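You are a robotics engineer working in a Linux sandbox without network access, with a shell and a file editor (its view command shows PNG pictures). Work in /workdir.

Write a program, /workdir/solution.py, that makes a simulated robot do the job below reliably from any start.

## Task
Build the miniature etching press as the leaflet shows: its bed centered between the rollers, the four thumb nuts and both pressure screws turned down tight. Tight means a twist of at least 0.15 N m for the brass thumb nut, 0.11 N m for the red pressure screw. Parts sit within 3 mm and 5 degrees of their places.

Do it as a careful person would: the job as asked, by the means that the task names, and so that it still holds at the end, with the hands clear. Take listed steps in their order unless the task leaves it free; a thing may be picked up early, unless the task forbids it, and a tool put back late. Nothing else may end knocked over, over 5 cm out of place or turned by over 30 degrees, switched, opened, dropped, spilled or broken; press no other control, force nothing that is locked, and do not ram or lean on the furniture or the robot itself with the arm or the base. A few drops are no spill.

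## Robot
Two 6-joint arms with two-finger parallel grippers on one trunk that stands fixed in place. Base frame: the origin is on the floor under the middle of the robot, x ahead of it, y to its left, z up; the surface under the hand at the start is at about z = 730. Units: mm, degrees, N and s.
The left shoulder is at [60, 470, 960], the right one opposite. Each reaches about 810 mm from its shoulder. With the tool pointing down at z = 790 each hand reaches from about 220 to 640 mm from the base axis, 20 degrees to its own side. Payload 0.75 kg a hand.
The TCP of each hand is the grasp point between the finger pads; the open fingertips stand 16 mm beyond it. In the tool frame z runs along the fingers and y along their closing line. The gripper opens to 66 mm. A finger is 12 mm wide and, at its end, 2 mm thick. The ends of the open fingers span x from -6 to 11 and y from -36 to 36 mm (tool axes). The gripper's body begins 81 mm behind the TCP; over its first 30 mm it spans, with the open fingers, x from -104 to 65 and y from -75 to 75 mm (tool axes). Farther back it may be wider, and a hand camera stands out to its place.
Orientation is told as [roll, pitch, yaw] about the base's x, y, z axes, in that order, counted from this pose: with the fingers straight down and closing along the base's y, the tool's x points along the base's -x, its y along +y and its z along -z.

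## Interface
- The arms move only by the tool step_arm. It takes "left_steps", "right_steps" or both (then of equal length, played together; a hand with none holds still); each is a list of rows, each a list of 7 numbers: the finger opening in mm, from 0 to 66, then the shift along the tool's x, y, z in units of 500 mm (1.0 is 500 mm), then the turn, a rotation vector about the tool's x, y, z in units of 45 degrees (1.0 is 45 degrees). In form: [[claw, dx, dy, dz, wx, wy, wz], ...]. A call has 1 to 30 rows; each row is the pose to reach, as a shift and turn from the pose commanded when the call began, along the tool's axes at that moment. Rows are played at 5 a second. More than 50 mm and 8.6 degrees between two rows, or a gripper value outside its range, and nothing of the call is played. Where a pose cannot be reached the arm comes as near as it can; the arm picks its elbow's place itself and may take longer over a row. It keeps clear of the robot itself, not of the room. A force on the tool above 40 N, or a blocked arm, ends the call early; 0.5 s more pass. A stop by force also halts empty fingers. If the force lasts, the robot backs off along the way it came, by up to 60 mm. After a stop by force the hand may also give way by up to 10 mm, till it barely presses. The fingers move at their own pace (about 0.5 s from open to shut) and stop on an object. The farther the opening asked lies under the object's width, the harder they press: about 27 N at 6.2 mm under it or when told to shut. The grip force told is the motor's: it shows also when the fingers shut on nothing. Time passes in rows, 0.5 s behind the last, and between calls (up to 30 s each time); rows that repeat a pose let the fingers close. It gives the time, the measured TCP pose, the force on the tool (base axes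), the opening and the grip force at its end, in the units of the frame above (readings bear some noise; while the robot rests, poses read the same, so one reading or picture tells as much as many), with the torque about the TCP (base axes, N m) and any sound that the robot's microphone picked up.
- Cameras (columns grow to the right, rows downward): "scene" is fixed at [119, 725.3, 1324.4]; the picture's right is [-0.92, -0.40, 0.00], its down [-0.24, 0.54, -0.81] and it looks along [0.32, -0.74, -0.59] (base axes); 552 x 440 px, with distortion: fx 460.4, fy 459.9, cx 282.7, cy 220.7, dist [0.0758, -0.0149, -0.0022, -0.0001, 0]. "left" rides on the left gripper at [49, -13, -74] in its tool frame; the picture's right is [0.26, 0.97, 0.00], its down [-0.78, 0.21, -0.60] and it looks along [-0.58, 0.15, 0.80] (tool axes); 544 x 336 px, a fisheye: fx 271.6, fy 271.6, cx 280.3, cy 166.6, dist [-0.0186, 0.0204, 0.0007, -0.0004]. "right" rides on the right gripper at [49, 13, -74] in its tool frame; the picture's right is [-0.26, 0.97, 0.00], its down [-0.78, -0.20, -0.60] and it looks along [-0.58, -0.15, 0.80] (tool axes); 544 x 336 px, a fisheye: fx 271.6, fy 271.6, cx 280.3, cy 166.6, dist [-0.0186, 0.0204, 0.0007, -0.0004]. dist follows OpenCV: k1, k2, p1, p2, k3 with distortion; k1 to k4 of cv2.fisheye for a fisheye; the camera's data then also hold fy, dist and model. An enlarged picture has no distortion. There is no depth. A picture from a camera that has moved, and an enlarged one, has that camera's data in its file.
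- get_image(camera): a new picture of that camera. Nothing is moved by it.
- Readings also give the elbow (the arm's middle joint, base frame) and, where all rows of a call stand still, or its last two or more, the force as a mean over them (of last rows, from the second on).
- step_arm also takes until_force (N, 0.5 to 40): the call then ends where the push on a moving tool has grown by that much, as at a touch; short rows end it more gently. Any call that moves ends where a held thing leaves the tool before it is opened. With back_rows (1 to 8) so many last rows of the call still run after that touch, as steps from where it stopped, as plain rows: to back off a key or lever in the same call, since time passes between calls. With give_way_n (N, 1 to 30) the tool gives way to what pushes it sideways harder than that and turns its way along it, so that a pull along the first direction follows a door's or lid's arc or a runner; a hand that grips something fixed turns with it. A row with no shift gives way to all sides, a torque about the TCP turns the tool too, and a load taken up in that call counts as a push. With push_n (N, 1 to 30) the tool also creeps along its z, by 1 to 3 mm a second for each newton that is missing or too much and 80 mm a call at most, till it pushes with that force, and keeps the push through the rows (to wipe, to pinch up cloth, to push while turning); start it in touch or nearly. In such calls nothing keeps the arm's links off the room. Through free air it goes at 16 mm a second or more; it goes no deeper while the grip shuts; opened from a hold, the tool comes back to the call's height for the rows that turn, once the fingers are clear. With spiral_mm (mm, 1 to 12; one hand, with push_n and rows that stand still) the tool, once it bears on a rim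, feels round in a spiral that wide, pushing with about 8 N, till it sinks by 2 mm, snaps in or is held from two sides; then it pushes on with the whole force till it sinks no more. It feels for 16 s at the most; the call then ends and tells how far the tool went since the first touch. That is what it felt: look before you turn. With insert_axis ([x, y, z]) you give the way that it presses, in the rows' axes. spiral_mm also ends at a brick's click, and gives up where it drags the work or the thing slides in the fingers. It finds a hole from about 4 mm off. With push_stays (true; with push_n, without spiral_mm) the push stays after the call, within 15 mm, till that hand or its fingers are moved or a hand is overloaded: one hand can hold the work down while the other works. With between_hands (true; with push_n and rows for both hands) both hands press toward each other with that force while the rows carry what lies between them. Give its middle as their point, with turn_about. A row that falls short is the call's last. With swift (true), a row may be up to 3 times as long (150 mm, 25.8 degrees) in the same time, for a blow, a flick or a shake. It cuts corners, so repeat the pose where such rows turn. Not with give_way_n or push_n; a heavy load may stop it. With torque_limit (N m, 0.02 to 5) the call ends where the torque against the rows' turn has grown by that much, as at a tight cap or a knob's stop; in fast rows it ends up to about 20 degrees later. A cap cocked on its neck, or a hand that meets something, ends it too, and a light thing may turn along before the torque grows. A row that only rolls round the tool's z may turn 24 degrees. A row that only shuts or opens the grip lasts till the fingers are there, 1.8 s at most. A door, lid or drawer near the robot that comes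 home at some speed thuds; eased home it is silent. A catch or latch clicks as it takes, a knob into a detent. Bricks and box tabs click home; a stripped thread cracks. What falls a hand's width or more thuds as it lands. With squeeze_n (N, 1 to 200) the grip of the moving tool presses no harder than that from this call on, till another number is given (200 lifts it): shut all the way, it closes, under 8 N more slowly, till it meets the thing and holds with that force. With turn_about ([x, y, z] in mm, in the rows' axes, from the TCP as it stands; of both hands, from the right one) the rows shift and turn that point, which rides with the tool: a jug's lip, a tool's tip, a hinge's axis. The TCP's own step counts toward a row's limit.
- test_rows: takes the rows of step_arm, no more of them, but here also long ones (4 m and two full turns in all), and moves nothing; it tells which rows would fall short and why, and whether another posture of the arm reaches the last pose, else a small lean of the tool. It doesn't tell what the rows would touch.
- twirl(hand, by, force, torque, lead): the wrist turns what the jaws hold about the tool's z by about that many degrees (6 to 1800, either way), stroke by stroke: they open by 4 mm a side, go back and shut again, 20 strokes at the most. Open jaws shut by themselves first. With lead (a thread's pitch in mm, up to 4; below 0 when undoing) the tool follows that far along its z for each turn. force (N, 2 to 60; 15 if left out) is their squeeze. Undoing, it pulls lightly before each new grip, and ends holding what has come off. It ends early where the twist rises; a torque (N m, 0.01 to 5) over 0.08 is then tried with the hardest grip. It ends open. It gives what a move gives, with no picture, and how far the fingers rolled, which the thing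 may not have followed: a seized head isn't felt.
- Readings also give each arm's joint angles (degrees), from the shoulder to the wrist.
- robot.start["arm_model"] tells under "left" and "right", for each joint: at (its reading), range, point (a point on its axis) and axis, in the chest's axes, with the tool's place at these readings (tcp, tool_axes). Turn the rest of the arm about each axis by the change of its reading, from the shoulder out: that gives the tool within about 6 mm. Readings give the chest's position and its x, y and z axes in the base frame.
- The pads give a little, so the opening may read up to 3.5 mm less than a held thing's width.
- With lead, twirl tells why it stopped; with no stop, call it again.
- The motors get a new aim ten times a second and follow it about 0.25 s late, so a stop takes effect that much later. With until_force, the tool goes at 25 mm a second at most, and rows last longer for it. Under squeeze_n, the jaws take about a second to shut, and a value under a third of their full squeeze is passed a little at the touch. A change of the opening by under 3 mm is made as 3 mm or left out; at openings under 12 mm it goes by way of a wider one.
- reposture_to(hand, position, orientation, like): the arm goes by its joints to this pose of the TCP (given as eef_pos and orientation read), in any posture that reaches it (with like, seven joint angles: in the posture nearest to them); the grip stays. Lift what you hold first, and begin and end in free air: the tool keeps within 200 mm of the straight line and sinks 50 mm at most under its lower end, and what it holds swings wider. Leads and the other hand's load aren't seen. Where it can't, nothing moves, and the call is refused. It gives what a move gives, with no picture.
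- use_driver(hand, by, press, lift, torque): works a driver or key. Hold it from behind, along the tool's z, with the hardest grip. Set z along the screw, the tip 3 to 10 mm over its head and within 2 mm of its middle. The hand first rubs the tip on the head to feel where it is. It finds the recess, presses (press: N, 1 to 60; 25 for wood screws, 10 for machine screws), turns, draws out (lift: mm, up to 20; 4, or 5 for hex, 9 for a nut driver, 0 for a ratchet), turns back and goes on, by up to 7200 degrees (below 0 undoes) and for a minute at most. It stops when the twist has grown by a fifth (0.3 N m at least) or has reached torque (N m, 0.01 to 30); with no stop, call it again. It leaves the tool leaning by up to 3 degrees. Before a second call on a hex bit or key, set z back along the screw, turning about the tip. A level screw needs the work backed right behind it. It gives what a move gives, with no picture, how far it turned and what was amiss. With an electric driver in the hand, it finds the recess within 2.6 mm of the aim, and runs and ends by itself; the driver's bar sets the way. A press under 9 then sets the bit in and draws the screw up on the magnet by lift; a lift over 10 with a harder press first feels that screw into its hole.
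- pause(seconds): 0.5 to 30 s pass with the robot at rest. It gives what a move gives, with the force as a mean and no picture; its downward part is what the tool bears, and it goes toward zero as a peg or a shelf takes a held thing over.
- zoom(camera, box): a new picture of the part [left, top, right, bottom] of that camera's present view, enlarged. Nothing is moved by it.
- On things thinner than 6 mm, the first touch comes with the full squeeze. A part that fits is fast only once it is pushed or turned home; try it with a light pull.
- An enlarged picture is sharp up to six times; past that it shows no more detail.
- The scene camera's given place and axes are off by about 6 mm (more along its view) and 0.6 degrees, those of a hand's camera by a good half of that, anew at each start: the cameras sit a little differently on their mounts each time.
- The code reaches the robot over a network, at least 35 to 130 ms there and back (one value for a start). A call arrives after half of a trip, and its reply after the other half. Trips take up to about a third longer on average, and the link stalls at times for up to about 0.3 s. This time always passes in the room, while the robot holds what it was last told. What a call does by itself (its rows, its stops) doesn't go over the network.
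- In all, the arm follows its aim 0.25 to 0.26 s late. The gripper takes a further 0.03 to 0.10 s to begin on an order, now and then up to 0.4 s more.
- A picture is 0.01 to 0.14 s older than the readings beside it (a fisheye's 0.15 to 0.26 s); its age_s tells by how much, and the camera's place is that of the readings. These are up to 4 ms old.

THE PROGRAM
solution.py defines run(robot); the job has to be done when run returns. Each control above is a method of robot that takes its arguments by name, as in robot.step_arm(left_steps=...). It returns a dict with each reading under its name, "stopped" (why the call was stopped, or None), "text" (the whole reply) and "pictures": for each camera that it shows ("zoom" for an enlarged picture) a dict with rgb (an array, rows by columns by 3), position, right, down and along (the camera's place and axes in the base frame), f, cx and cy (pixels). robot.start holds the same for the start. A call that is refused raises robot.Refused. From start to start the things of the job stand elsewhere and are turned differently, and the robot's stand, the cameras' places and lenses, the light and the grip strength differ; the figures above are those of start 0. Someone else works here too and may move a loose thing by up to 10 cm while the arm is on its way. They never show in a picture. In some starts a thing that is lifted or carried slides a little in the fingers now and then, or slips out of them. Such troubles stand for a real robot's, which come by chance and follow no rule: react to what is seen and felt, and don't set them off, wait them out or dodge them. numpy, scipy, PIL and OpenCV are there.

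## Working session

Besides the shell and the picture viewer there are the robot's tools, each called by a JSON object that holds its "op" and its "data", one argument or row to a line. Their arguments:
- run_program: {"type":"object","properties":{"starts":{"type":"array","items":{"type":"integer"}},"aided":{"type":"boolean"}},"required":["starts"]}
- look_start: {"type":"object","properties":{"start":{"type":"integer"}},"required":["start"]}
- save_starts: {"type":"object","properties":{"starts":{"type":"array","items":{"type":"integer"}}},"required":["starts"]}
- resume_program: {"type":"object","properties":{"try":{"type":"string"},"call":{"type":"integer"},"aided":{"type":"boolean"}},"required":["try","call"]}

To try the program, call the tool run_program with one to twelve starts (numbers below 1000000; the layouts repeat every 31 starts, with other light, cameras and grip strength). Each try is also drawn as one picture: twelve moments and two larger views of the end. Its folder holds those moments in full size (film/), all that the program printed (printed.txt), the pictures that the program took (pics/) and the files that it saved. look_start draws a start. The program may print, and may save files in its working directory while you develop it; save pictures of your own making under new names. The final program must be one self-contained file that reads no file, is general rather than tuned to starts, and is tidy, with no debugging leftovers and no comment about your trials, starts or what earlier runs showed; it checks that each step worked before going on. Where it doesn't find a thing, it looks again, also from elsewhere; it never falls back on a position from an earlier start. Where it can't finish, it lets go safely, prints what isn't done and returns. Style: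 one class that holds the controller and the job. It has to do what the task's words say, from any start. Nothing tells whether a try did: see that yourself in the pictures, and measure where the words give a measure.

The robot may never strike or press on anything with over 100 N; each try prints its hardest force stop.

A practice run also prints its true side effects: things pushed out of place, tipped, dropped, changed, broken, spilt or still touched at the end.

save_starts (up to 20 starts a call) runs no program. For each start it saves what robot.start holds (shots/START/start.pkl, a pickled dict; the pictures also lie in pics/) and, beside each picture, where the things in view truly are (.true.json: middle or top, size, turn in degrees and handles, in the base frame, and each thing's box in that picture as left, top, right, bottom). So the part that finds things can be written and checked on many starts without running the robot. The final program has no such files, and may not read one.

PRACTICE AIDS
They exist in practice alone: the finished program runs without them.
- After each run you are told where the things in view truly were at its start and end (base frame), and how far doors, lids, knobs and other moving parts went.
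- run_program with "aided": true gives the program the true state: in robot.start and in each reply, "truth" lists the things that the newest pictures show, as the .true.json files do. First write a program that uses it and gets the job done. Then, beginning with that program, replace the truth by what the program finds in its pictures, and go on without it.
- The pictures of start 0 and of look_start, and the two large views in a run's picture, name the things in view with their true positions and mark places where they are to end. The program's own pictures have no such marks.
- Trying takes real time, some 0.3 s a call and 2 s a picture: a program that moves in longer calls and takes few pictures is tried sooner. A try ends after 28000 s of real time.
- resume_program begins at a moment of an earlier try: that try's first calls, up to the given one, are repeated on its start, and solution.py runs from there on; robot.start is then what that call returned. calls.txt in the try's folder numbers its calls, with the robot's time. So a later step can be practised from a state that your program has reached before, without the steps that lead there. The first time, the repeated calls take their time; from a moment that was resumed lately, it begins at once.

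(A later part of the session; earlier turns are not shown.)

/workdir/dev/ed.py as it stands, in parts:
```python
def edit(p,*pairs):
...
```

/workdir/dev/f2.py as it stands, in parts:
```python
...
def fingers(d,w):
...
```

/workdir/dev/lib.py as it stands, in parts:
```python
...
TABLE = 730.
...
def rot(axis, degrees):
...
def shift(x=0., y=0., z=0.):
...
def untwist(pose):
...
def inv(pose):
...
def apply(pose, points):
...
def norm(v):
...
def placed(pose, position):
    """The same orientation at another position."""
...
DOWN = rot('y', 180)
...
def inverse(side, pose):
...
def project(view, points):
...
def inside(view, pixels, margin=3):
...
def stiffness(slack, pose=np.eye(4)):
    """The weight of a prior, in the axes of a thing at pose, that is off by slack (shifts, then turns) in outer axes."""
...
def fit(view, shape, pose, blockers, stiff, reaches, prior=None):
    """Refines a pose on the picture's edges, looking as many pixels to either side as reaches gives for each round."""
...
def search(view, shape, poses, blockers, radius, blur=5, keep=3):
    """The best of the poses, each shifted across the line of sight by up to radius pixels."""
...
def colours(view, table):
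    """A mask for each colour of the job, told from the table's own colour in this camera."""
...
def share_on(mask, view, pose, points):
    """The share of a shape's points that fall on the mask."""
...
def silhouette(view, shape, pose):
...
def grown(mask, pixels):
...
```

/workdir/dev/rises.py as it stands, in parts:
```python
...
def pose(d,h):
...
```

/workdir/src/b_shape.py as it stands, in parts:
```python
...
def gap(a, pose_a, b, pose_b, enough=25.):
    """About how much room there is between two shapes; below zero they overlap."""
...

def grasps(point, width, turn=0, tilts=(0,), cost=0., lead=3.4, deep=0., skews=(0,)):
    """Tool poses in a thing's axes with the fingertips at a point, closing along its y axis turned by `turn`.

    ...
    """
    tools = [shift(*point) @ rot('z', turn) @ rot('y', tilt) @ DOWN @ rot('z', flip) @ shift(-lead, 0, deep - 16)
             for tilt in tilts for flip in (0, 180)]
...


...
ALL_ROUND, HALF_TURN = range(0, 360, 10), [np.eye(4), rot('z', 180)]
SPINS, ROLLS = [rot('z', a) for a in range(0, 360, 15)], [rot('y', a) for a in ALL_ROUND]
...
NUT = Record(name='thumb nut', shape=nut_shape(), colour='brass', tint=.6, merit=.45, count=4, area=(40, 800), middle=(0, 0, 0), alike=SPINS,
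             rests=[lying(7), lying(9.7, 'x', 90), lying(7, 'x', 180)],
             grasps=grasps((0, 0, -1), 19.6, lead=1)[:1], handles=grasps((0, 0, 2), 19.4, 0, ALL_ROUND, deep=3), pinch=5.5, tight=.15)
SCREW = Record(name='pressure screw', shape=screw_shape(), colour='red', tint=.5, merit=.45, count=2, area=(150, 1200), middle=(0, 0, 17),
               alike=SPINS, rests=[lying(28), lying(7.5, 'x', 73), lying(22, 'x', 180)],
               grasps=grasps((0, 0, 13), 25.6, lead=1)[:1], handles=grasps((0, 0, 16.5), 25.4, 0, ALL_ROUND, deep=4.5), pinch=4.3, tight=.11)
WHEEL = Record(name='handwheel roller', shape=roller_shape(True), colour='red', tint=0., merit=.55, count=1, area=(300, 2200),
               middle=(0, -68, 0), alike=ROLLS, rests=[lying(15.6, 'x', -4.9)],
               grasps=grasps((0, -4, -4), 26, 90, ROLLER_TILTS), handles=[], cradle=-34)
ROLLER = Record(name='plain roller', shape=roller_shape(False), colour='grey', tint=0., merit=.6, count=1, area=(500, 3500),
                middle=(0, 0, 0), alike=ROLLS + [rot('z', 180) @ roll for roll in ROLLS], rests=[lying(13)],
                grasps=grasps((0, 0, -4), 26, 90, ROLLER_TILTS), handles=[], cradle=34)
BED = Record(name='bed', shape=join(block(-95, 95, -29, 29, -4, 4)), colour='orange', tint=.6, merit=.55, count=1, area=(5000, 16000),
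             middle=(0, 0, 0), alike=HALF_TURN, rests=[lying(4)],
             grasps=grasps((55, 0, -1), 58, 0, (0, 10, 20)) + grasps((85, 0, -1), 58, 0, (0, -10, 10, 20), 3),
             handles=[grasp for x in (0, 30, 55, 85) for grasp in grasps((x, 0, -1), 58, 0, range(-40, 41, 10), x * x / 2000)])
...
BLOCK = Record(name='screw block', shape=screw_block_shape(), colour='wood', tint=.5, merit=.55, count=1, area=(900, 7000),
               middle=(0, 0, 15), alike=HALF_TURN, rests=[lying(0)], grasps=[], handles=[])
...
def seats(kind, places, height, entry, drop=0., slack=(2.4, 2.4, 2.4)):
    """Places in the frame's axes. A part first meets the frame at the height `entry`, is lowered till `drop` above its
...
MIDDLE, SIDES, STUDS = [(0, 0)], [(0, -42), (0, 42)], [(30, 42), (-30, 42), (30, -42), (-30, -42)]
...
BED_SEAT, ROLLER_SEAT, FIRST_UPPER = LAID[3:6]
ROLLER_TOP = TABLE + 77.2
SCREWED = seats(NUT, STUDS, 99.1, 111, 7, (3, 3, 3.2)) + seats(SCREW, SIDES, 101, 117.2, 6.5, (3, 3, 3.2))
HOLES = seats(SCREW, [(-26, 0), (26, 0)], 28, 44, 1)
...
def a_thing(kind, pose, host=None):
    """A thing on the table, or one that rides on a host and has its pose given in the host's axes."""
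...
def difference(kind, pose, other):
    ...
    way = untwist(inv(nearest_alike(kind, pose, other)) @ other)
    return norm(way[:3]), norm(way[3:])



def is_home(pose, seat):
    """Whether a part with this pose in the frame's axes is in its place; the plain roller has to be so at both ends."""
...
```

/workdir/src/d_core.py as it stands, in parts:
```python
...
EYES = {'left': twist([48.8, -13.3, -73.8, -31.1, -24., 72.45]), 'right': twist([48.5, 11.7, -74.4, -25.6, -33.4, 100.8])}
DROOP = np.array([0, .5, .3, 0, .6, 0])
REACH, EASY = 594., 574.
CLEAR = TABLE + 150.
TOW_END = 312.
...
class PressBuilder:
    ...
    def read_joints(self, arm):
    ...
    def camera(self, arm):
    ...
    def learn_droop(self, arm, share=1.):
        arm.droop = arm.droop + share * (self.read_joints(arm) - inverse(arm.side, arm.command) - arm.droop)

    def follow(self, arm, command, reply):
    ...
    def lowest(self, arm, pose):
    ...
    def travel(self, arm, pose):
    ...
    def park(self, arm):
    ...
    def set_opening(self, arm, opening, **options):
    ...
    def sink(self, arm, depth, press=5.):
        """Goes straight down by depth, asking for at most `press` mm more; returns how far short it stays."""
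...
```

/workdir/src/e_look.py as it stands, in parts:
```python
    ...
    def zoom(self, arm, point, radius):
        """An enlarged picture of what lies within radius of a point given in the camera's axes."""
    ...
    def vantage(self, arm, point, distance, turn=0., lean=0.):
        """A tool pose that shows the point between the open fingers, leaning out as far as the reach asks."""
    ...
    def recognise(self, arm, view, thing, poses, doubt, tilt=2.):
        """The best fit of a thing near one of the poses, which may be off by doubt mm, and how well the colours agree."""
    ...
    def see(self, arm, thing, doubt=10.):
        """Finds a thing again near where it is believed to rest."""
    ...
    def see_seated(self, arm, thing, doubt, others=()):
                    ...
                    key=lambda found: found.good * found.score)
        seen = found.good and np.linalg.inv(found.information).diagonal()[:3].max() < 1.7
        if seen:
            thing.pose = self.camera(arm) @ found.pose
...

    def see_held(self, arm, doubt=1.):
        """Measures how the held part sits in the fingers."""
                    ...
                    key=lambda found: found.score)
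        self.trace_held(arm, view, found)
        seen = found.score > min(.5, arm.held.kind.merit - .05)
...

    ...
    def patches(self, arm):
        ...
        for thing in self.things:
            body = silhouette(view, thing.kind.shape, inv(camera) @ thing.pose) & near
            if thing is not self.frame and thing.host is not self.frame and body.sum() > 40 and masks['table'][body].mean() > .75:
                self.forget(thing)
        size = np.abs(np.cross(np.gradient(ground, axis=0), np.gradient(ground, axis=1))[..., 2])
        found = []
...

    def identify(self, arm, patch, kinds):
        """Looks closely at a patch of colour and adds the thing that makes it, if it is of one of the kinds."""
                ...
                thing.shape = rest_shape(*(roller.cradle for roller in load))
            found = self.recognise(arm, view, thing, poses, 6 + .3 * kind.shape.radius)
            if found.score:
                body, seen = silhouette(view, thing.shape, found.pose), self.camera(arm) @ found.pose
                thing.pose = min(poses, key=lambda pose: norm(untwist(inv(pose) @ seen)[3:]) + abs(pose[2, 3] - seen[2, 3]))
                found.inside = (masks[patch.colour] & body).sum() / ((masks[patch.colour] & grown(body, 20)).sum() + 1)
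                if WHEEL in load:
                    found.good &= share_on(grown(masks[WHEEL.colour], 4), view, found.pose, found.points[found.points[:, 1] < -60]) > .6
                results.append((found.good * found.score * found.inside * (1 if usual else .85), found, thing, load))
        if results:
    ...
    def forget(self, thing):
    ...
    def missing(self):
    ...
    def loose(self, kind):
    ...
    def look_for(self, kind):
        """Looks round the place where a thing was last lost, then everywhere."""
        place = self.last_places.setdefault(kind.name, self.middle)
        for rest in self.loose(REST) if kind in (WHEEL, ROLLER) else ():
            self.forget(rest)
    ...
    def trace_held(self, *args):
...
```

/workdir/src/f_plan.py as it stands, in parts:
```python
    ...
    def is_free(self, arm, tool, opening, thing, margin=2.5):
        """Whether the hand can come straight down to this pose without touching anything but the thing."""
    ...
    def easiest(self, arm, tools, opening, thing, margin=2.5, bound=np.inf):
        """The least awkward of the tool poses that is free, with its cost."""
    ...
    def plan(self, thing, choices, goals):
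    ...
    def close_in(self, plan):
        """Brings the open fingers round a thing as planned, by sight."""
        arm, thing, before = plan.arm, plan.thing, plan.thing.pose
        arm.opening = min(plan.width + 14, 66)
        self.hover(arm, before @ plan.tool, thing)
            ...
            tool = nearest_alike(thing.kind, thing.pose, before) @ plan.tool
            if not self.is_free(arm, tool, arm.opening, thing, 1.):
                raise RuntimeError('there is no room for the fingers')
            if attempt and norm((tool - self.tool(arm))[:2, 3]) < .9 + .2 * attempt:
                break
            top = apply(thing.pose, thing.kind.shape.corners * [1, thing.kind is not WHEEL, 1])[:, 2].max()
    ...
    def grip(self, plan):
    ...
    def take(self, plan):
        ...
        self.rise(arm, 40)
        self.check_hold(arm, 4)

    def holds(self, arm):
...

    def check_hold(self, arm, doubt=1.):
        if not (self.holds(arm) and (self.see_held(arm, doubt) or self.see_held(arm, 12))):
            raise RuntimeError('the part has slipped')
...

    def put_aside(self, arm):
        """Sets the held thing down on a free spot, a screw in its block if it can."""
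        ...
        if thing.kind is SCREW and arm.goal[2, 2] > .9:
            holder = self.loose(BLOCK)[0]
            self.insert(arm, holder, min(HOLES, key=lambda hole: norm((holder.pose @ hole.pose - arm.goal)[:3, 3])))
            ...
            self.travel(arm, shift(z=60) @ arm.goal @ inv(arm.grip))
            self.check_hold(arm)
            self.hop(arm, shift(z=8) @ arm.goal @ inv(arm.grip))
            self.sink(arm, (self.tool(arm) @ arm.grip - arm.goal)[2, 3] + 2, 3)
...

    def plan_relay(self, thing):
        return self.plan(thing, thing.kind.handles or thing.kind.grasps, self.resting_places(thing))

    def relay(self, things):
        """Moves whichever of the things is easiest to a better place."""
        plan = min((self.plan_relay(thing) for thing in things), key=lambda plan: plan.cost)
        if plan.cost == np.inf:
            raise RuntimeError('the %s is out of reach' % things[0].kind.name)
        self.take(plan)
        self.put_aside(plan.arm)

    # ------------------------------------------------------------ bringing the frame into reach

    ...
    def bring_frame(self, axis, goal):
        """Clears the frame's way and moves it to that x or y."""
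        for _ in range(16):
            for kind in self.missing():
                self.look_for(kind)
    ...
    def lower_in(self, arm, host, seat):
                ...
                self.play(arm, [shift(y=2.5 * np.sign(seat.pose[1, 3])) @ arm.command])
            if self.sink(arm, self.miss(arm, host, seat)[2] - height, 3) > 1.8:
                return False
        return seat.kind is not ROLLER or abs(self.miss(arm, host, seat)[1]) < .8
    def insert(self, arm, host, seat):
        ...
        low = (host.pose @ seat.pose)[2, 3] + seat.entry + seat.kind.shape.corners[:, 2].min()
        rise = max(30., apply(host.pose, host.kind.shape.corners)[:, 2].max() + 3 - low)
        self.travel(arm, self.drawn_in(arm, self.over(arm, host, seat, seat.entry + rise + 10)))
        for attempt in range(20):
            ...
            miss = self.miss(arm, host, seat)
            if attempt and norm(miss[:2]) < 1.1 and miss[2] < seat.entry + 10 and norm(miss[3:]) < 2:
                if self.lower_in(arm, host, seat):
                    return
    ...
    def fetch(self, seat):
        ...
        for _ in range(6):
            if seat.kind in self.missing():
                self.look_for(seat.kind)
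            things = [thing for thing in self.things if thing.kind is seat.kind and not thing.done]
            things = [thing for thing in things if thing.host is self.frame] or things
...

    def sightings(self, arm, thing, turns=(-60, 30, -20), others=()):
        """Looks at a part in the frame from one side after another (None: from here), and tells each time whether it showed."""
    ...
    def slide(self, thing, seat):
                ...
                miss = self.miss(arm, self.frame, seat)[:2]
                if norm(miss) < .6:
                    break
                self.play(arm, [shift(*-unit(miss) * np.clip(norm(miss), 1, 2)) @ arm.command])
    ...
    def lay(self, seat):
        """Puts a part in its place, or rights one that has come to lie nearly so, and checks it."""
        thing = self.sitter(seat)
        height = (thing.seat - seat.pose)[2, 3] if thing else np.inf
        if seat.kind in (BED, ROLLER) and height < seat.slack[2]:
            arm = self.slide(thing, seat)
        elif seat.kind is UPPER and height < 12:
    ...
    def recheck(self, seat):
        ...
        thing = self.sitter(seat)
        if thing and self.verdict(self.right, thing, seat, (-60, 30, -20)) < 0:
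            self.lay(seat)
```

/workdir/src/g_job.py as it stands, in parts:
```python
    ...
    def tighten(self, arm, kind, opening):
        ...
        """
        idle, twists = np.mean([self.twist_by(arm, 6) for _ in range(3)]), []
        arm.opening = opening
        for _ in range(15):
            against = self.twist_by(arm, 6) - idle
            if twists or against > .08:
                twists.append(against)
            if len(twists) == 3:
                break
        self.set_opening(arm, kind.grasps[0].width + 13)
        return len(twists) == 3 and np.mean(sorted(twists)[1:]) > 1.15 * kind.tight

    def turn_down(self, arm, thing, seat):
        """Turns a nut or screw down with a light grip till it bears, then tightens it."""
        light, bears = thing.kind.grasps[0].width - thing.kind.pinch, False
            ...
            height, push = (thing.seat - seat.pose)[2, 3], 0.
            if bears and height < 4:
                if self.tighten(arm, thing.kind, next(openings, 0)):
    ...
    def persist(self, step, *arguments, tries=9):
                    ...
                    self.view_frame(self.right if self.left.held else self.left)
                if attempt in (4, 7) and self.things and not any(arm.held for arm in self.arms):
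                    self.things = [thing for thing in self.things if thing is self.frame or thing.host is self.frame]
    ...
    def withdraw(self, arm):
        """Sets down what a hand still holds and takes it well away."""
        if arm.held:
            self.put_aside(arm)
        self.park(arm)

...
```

View /workdir/pics/a.png

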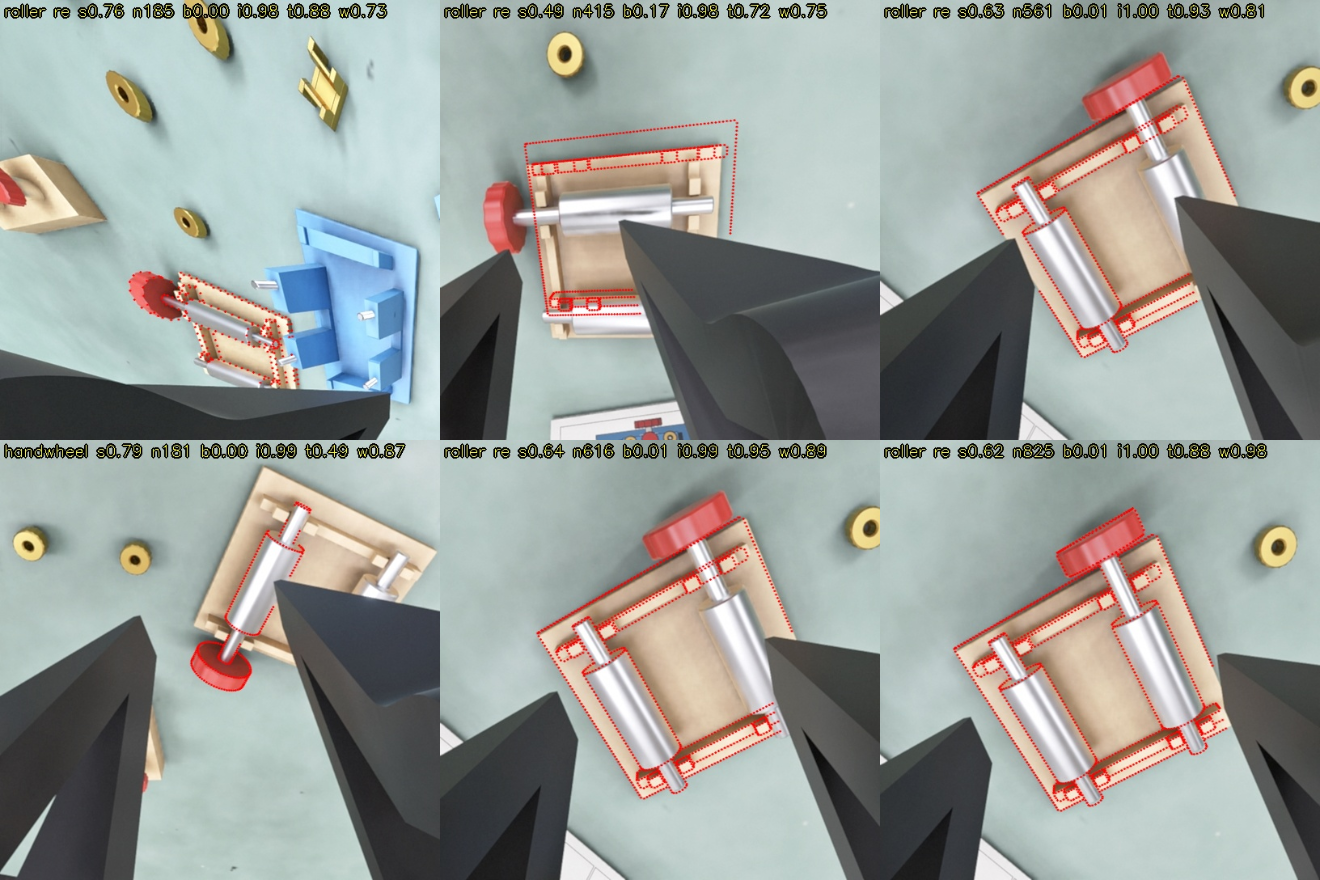

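```bash
cd /workdir && cat dev/ed.py && cat > /tmp/e1.py <<'E'
exec(open('dev/ed.py').read())
edit('src/d_core.py',
("""        arm.droop = arm.droop + share * (self.read_joints(arm) - inverse(arm.side, arm.command) - arm.droop)
""","""        \"\"\"Learns how the joints lag behind their command; more than the limits would come from a touch.\"\"\"
        lag = self.read_joints(arm) - inverse(arm.side, arm.command)
        arm.droop = np.clip(arm.droop + share * (lag - arm.droop), *DROOP_LIMITS)
"""),
("""DROOP = np.array([0, .5, .3, 0, .6, 0])
""","""DROOP = np.array([0, .5, .3, 0, .6, 0])
DROOP_LIMITS = (-1, -.3, -1, -2, -1.2, -2), (1, 1.6, 2, 2, 1.6, 2)
"""))
edit('src/b_shape.py',
("""def grasps(point, width, turn=0, tilts=(0,), cost=0., lead=3.4, deep=0., skews=(0,)):""",
 """def grasps(point, width, turn=0, tilts=(0,), cost=0., lead=3.4, deep=0., skews=(0,), roll=0):"""),
("""    tools = [shift(*point) @ rot('z', turn) @ rot('y', tilt) @ DOWN""","""    tools = [shift(*point) @ rot('z', turn) @ rot('x', roll) @ rot('y', tilt) @ DOWN"""),
("""               grasps=grasps((0, 0, 13), 25.6, lead=1)[:1], handles=grasps((0, 0, 16.5), 25.4, 0, ALL_ROUND, deep=4.5), pinch=4.3, tight=.11)""",
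"""               grasps=grasps((0, 0, 13), 25.6, lead=1)[:1], pinch=4.3, tight=.11,
               handles=grasps((0, 0, 16.5), 25.4, 0, ALL_ROUND, deep=4.5) + grasps((0, 0, 18.5), 25.4, 0, ALL_ROUND, 3, deep=4)
               + grasps((0, -7, 17), 10, cost=10, roll=90))"""),
("""seats(NUT, STUDS, 99.1, 111, 7, (3, 3, 3.2)) + seats(SCREW, SIDES, 101, 117.2, 6.5, (3, 3, 3.2))""",
 """seats(NUT, STUDS, 99.1, 111, 7, (3, 3, 4)) + seats(SCREW, SIDES, 101, 117.2, 6.5, (3, 3, 5.3))"""),
("""    return norm(way[:3]), norm(way[3:])



""","""    return norm(way[:3]), norm(way[3:])


"""))
edit('src/e_look.py',
("""        seen = found.good and np.linalg.inv(found.information).diagonal()[:3].max() < 1.7
""","""        seen = found.good and np.linalg.inv(found.information).diagonal()[:3].max() < (6 if thing.kind in (NUT, SCREW) else 1.7)
"""),
(("""    def see_held(self, arm, doubt=1.):""","""        self.trace_held(arm, view, found)"""),
'''    def see_neighbours(self, arm, thing):
        """Finds again what stands close by a thing, so that the room between them is known from one view."""
        for other in self.things:
            if (other is not thing and other is not thing.host and not other.host
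                    and gap(thing.kind.shape, thing.pose, other.kind.shape, other.pose, 30) < 25):
                self.see(arm, other, 12)

    def see_held(self, arm, doubt=4.):
        """Measures how the held part sits in the fingers; it may have slid or turned between them."""
        shape, back, arm.held.pose = arm.held.kind.shape, inv(arm.eye), self.tool(arm) @ arm.grip
        view = self.zoom(arm, apply(back, arm.grip[:3, 3]), 1.1 * shape.radius + 6)
        blockers, stiff = self.blockers(arm, arm.held), stiffness((3, .7, 3, 2, 8, 3), arm.grip)
        slid = [back @ shift(x, 0, z) @ arm.grip for x, z in ((0, 0), (-2.5, 0), (2.5, 0), (0, 2.5))]
        turned = [back @ shift(z=16) @ rot('y', a) @ shift(z=-16) @ arm.grip for a in range(-20, 21, 5)]
        starts = [(pose, (6, 4)) for pose in slid]
        starts += [(pose, (12, 8)) for pose in slid[:1] + search(view, shape, turned, blockers, int(doubt * view.f[0] / 105), keep=3)]
        fits = [fit(view, shape, pose, blockers, stiff, (*reaches, 5, 3, 2, 2, 2, 2)) for pose, reaches in starts]
        found = max(fits, key=lambda found: found.score + .02 * (found is fits[0]))
'''),
("""            body = silhouette(view, thing.kind.shape, inv(camera) @ thing.pose) & near
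            if thing is not self.frame and thing.host is not self.frame and body.sum() > 40 and masks['table'][body].mean() > .75:
                self.forget(thing)
""","""            pose = inv(camera) @ thing.pose
            body = silhouette(view, thing.kind.shape, pose)
            shown = body.sum() > 40 and near[body].all() and inside(view, project(view, apply(pose, thing.kind.shape.corners))).all()
            if shown and thing is not self.frame and not thing.host and masks['table'][body].mean() > .75:
                self.forget(thing)
"""),
("""            found = self.recognise(arm, view, thing, poses, 6 + .3 * kind.shape.radius)
            if found.score:
""","""            found = self.recognise(arm, view, thing, poses, 6 + .3 * kind.shape.radius)
            if found.score and WHEEL in load:
                found = self.face_wheel(arm, view, thing, found)
            if found.score:
"""),
("""                thing.pose = min(poses, key=lambda pose: norm(untwist(inv(pose) @ seen)[3:]) + abs(pose[2, 3] - seen[2, 3]))
""","""                thing.pose = min(poses, key=lambda pose: norm(untwist(inv(pose) @ seen)[3:]) + abs(pose[2, 3] - seen[2, 3]))
"""),
("""                if WHEEL in load:
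                    found.good &= share_on(grown(masks[WHEEL.colour], 4), view, found.pose, found.points[found.points[:, 1] < -60]) > .6
""",""),
("""    def identify(self, arm, patch, kinds):""",
'''    def face_wheel(self, arm, view, rest, found):
        """A fit of the rollers' rest that is turned so that the handwheel falls on red."""
        red = grown(colours(view, arm.table)[WHEEL.colour], 4)
        for turn in HALF_TURN:
            other = self.recognise(arm, view, rest, [self.camera(arm) @ found.pose @ turn], 2)
            if other.score and share_on(red, view, other.pose, other.points[other.points[:, 1] < -60]) > .6:
                return other
        return Record(score=0.)

    def identify(self, arm, patch, kinds):'''),
("""        \"\"\"Looks round the place where a thing was last lost, then everywhere.\"\"\"
""","""        \"\"\"Looks round the place where a thing was last lost, then everywhere.\"\"\"
        self.empty_hands()
"""))
edit('src/f_plan.py',
("""        arm, thing, before = plan.arm, plan.thing, plan.thing.pose
""","""        self.empty_hands()
        arm, thing, before = plan.arm, plan.thing, plan.thing.pose
"""),
("""            if not self.is_free(arm, tool, arm.opening, thing, 1.):
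                raise""","""            if not self.is_free(arm, tool, arm.opening, thing, 1.):
                self.see_neighbours(arm, thing)
            if not self.is_free(arm, tool, arm.opening, thing, 1.):
                raise"""),
("""        self.check_hold(arm, 4)
""","""        self.check_hold(arm)
"""),
("""    def check_hold(self, arm, doubt=1.):
        if not (self.holds(arm) and (self.see_held(arm, doubt) or self.see_held(arm, 12))):""",
"""    def check_hold(self, arm):
        if not (self.holds(arm) and (self.see_held(arm) or self.see_held(arm, 12))):"""),
(("""    def put_aside(self, arm):""","""            holder = self.loose(BLOCK)[0]"""),
'''    def place_aside(self, arm):
        """Where to set the held thing down: as it rests best, or else just as it hangs in the fingers."""
        places = self.resting_places(arm.held)
        _, goal = self.easiest_goal(arm, arm.held, arm.grip, arm.span, places)
        if goal is not None:
            return goal
        tools = [placed(turn @ DOWN, pose[:3, 3]) for _, pose in places for turn in SPINS[::4]]
        _, tool = self.easiest(arm, [shift(z=TABLE + 1 - self.lowest(arm, tool)) @ tool for tool in tools], arm.span + 5, arm.held, 12)
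        if tool is None:
            raise RuntimeError('there is no place to put the %s' % arm.held.kind.name)
        return tool @ arm.grip

    def put_aside(self, arm):
        """Sets the held thing down on a free spot, a screw in its block if it can."""
        thing, arm.goal = arm.held, self.place_aside(arm)
        if thing.kind is SCREW and arm.goal[2, 3] > TABLE + 26:
'''),
("""    def plan_relay(self, thing):""","""    def empty_hands(self):
        for arm in self.arms:
            if arm.held:
                self.put_aside(arm)

    def plan_relay(self, thing):"""),
("""        if plan.cost == np.inf:
            raise RuntimeError('the %s is out of reach' % things[0].kind.name)
        self.take(plan)
""","""        if plan.cost == np.inf:
            for thing in things:
                self.inspect(thing)
            raise RuntimeError('the %s is out of reach' % things[0].kind.name)
        self.take(plan)
"""),
("""    def relay(self, things):""",'''    def inspect(self, thing):
        """Takes a close look at a thing and its neighbours."""
        arm = self.left if thing.pose[1, 3] > 0 else self.right
        self.travel(arm, self.vantage(arm, thing.pose[:3, 3], 250, self.chance.uniform(-60, 60), -15))
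        if self.see(arm, thing, 18):
            self.see_neighbours(arm, thing)
        elif thing.host is not self.frame:
            self.forget(thing)

    def relay(self, things):'''.replace("self.chance.uniform(-60, 60)","-30 * arm.side")),
("""        for _ in range(16):
            for kind in self.missing():""","""        self.empty_hands()
        for _ in range(16):
            for kind in self.missing():"""),
("""            if self.sink(arm, self.miss(arm, host, seat)[2] - height, 3) > 1.8:
""","""            if self.sink(arm, self.miss(arm, host, seat)[2] - height, 3) > (4.5 if seat.kind is SCREW and height == drop else 1.8):
"""),
("""            if attempt and norm(miss[:2]) < 1.1 and miss[2] < seat.entry + 10 and norm(miss[3:]) < 2:
""","""            was_high, high = high, attempt > 0 and miss[2] > seat.entry + 7
            if was_high and high:
                raise RuntimeError("something lies in the %s's place" % seat.kind.name)
            if attempt and not high and norm(miss[:2]) < 1.1 and norm(miss[3:]) < 2:
"""),
("""        rise = max(30., apply(host.pose, host.kind.shape.corners)[:, 2].max() + 3 - low)
""","""        rise, high = max(30., apply(host.pose, host.kind.shape.corners)[:, 2].max() + 3 - low), False
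"""),
("""            if seat.kind in self.missing():
                self.look_for(seat.kind)
            things = [thing for thing in self.things if thing.kind is seat.kind and not thing.done]""",
"""            things = [thing for thing in self.things if thing.kind is seat.kind and not thing.done]"""),
("""    def sightings(self, arm, thing""",'''    def seek(self, seat):
        """Looks for a lost part of the seat's kind, on the table and then in the seat, and gives what stands there."""
        if seat.kind in self.missing() and not any(arm.held for arm in self.arms):
            self.look_for(seat.kind)
            if seat.kind in self.missing() and not self.sitter(seat):
                thing, raised = a_thing(seat.kind, seat.pose, self.frame), [shift(z=z) @ seat.pose for z in range(0, 13, 3)]
                if all(self.sightings(self.right, thing, others=raised)):
                    self.things.append(thing)
        return self.sitter(seat)

    def sightings(self, arm, thing'''),
("""                if norm(miss) < .6:
""","""                if norm(miss / seat.slack[:2]) < .4:
"""),
("""        thing = self.sitter(seat)
        height = (thing.seat - seat.pose)[2, 3] if thing else np.inf
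        if seat.kind in (BED, ROLLER) and height < seat.slack[2]:
""","""        thing = self.seek(seat)
        height = (thing.seat - seat.pose)[2, 3] if thing else np.inf
        if (seat is BED_SEAT or seat is ROLLER_SEAT and self.sitter(FIRST_UPPER)) and height < seat.slack[2]:
"""),
("""        if thing and self.verdict(self.right, thing, seat, (-60, 30, -20)) < 0:
            self.lay(seat)""","""        if not thing or self.verdict(self.right, thing, seat, (-60, 30, -20)) < 0:
            self.lay(seat)"""))
edit('src/g_job.py',
(("""        idle, twists = np.mean(""","""    def turn_down("""),
'''        idle, twists = np.mean([self.twist_by(arm, 6) for _ in range(3)]), []
        arm.opening = opening
        for _ in range(18):
            against = self.twist_by(arm, 6) - idle
            if twists or against > .08:
                twists.append(against)
            tight = len(twists) > 2 and sorted(twists)[-2] > 1.2 * kind.tight
            if tight or len(twists) == 8:
                break
        self.set_opening(arm, kind.grasps[0].width + 13)
        return tight

'''),
("""            if bears and height < 4:""","""            if bears and height < seat.slack[2]:"""),
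("""        thing = self.sitter(seat)
        if thing:
            arm = self.reach_head(thing)""","""        thing = self.seek(seat)
        if thing:
            arm = self.reach_head(thing)"""),
("tries=9","tries=12"),
("if attempt in (4, 7) and","if attempt in (4, 7, 10) and"),
("""        if arm.held:
            self.put_aside(arm)
        self.park(arm)""","""        if arm.held:
            self.put_aside(arm)
        self.park(arm)"""))
E
python3 /tmp/e1.py && ./build.sh full && sed -n '/def identify/,/def admit/p' src/e_look.py
```

```text
def edit(p,*pairs):
    p='/workdir/'+p; s=open(p).read()
    for a,b in pairs:
        if isinstance(a,tuple):
            i=s.index(a[0]); j=s.index(a[1],i) if a[1] else len(s); s=s[:i]+b+s[j:]
        else:
            assert a in s,(p,a); s=s.replace(a,b)
    open(p,'w').write(s)
    def identify(self, arm, patch, kinds):
        """Looks closely at a patch of colour and adds the thing that makes it, if it is of one of the kinds."""
        trials = [(kind, load, np.allclose(rest[2], kind.rests[0][2]) and load == self.loads(kind)[0], self.guesses(kind, patch, rest))
                  for kind in kinds if kind.colour == patch.colour and kind.area[0] < patch.area < kind.area[1]
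                  for rest in kind.rests for load in self.loads(kind)]
        if not trials:
            return
        radius = max(kind.shape.radius * (1.7 if kind is WHEEL else 1.1) for kind, *_ in trials)
        view = self.zoom(arm, apply(inv(self.camera(arm)), patch.spot), radius + 15)
        masks, results = colours(view, arm.table), []
        for kind, load, usual, poses in trials:
            thing = a_thing(kind, poses[0])
            if load:
                thing.shape = rest_shape(*(roller.cradle for roller in load))
            found = self.recognise(arm, view, thing, poses, 6 + .3 * kind.shape.radius)
            if found.score and WHEEL in load:
                found = self.face_wheel(arm, view, thing, found)
            if found.score:
                body, seen = silhouette(view, thing.shape, found.pose), self.camera(arm) @ found.pose
                thing.pose = min(poses, key=lambda pose: norm(untwist(inv(pose) @ seen)[3:]) + abs(pose[2, 3] - seen[2, 3]))
                found.inside = (masks[patch.colour] & body).sum() / ((masks[patch.colour] & grown(body, 20)).sum() + 1)
                results.append((found.good * found.score * found.inside * (1 if usual else .85), found, thing, load))
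        if results:
            merit, found, thing, load = max(results, key=lambda result: result[0])
            self.trace(arm, view, found, thing, patch, results)
            if merit > thing.kind.merit and found.whole > .7 and len(found.points) > 40 and self.admit(arm, found, thing):
                self.things += [a_thing(roller, shift(roller.cradle, 0, CRADLE), thing) for roller in load]

    def admit(self, arm, found, thing):
```

```bash
cd /workdir && wc -l src/*.py && cat build.sh && ls dev runs 2>/dev/null | head -120
```

```text
  130 src/a_geo.py
  296 src/b_shape.py
  191 src/c_vis.py
  180 src/d_core.py
  383 src/e_look.py
  518 src/f_plan.py
  168 src/g_job.py
 1866 total
#!/bin/sh
cd /workdir; cat src/[a-z]_*.py > dev/lib.py
if [ -n "$1" ]; then cat dev/lib.py dev/harness.py dev/$1.py > solution.py; else cp dev/lib.py solution.py; fi
python3 -m py_compile solution.py
dev:
base.py
c1.py
calls.py
chk.py
dims.py
dims2.py
e1.py
e2.py
e3.py
e4.py
ed.py
f1.py
f2.py
full.py
geo.py
harness.py
hops.py
hops2.py
k1.py
k2.py
k3.py
lib.py
m0.py
masks.py
nt.sh
offall.sh
offplan.py
pp.py
r1.py
r2.py
refit.py
replay.py
rises.py
state.py
t1.py
t2.py
topmap.py
util.py
vis.py
x1.py
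x10.py
x11.py
x12.py
x13.py
x14.py
x15.py
x16.py
x17.py
x2.py
x3.py
x4.py
x5.py
x6.py
x7.py
x8.py
x9.py

runs:
002_start0
003_start9
004_start0
005_start0
006_start0
007_start0
008_start0
008_start4
008_start9
009_start0
010_start0
011_start0
012_start5
013_start5
014_start5
015_start5
016_start5
017_start5
018_start5
019_start5
020_start5
021_start5
022_start5
023_start5
024_start5
025_start1
025_start14
025_start16
025_start3
025_start8
025_start9
026_start5
027_start0
027_start5
028_start5
029_start5
030_start5
031_start5
032_start5
033_start5
034_start5
035_start5
036_start5
037_start0
037_start1
037_start16
037_start4
037_start5
037_start9
038_start13
038_start14
038_start19
038_start2
038_start3
038_start4
038_start7
038_start9
039_start0
039_start1
039_start17
039_start3
```

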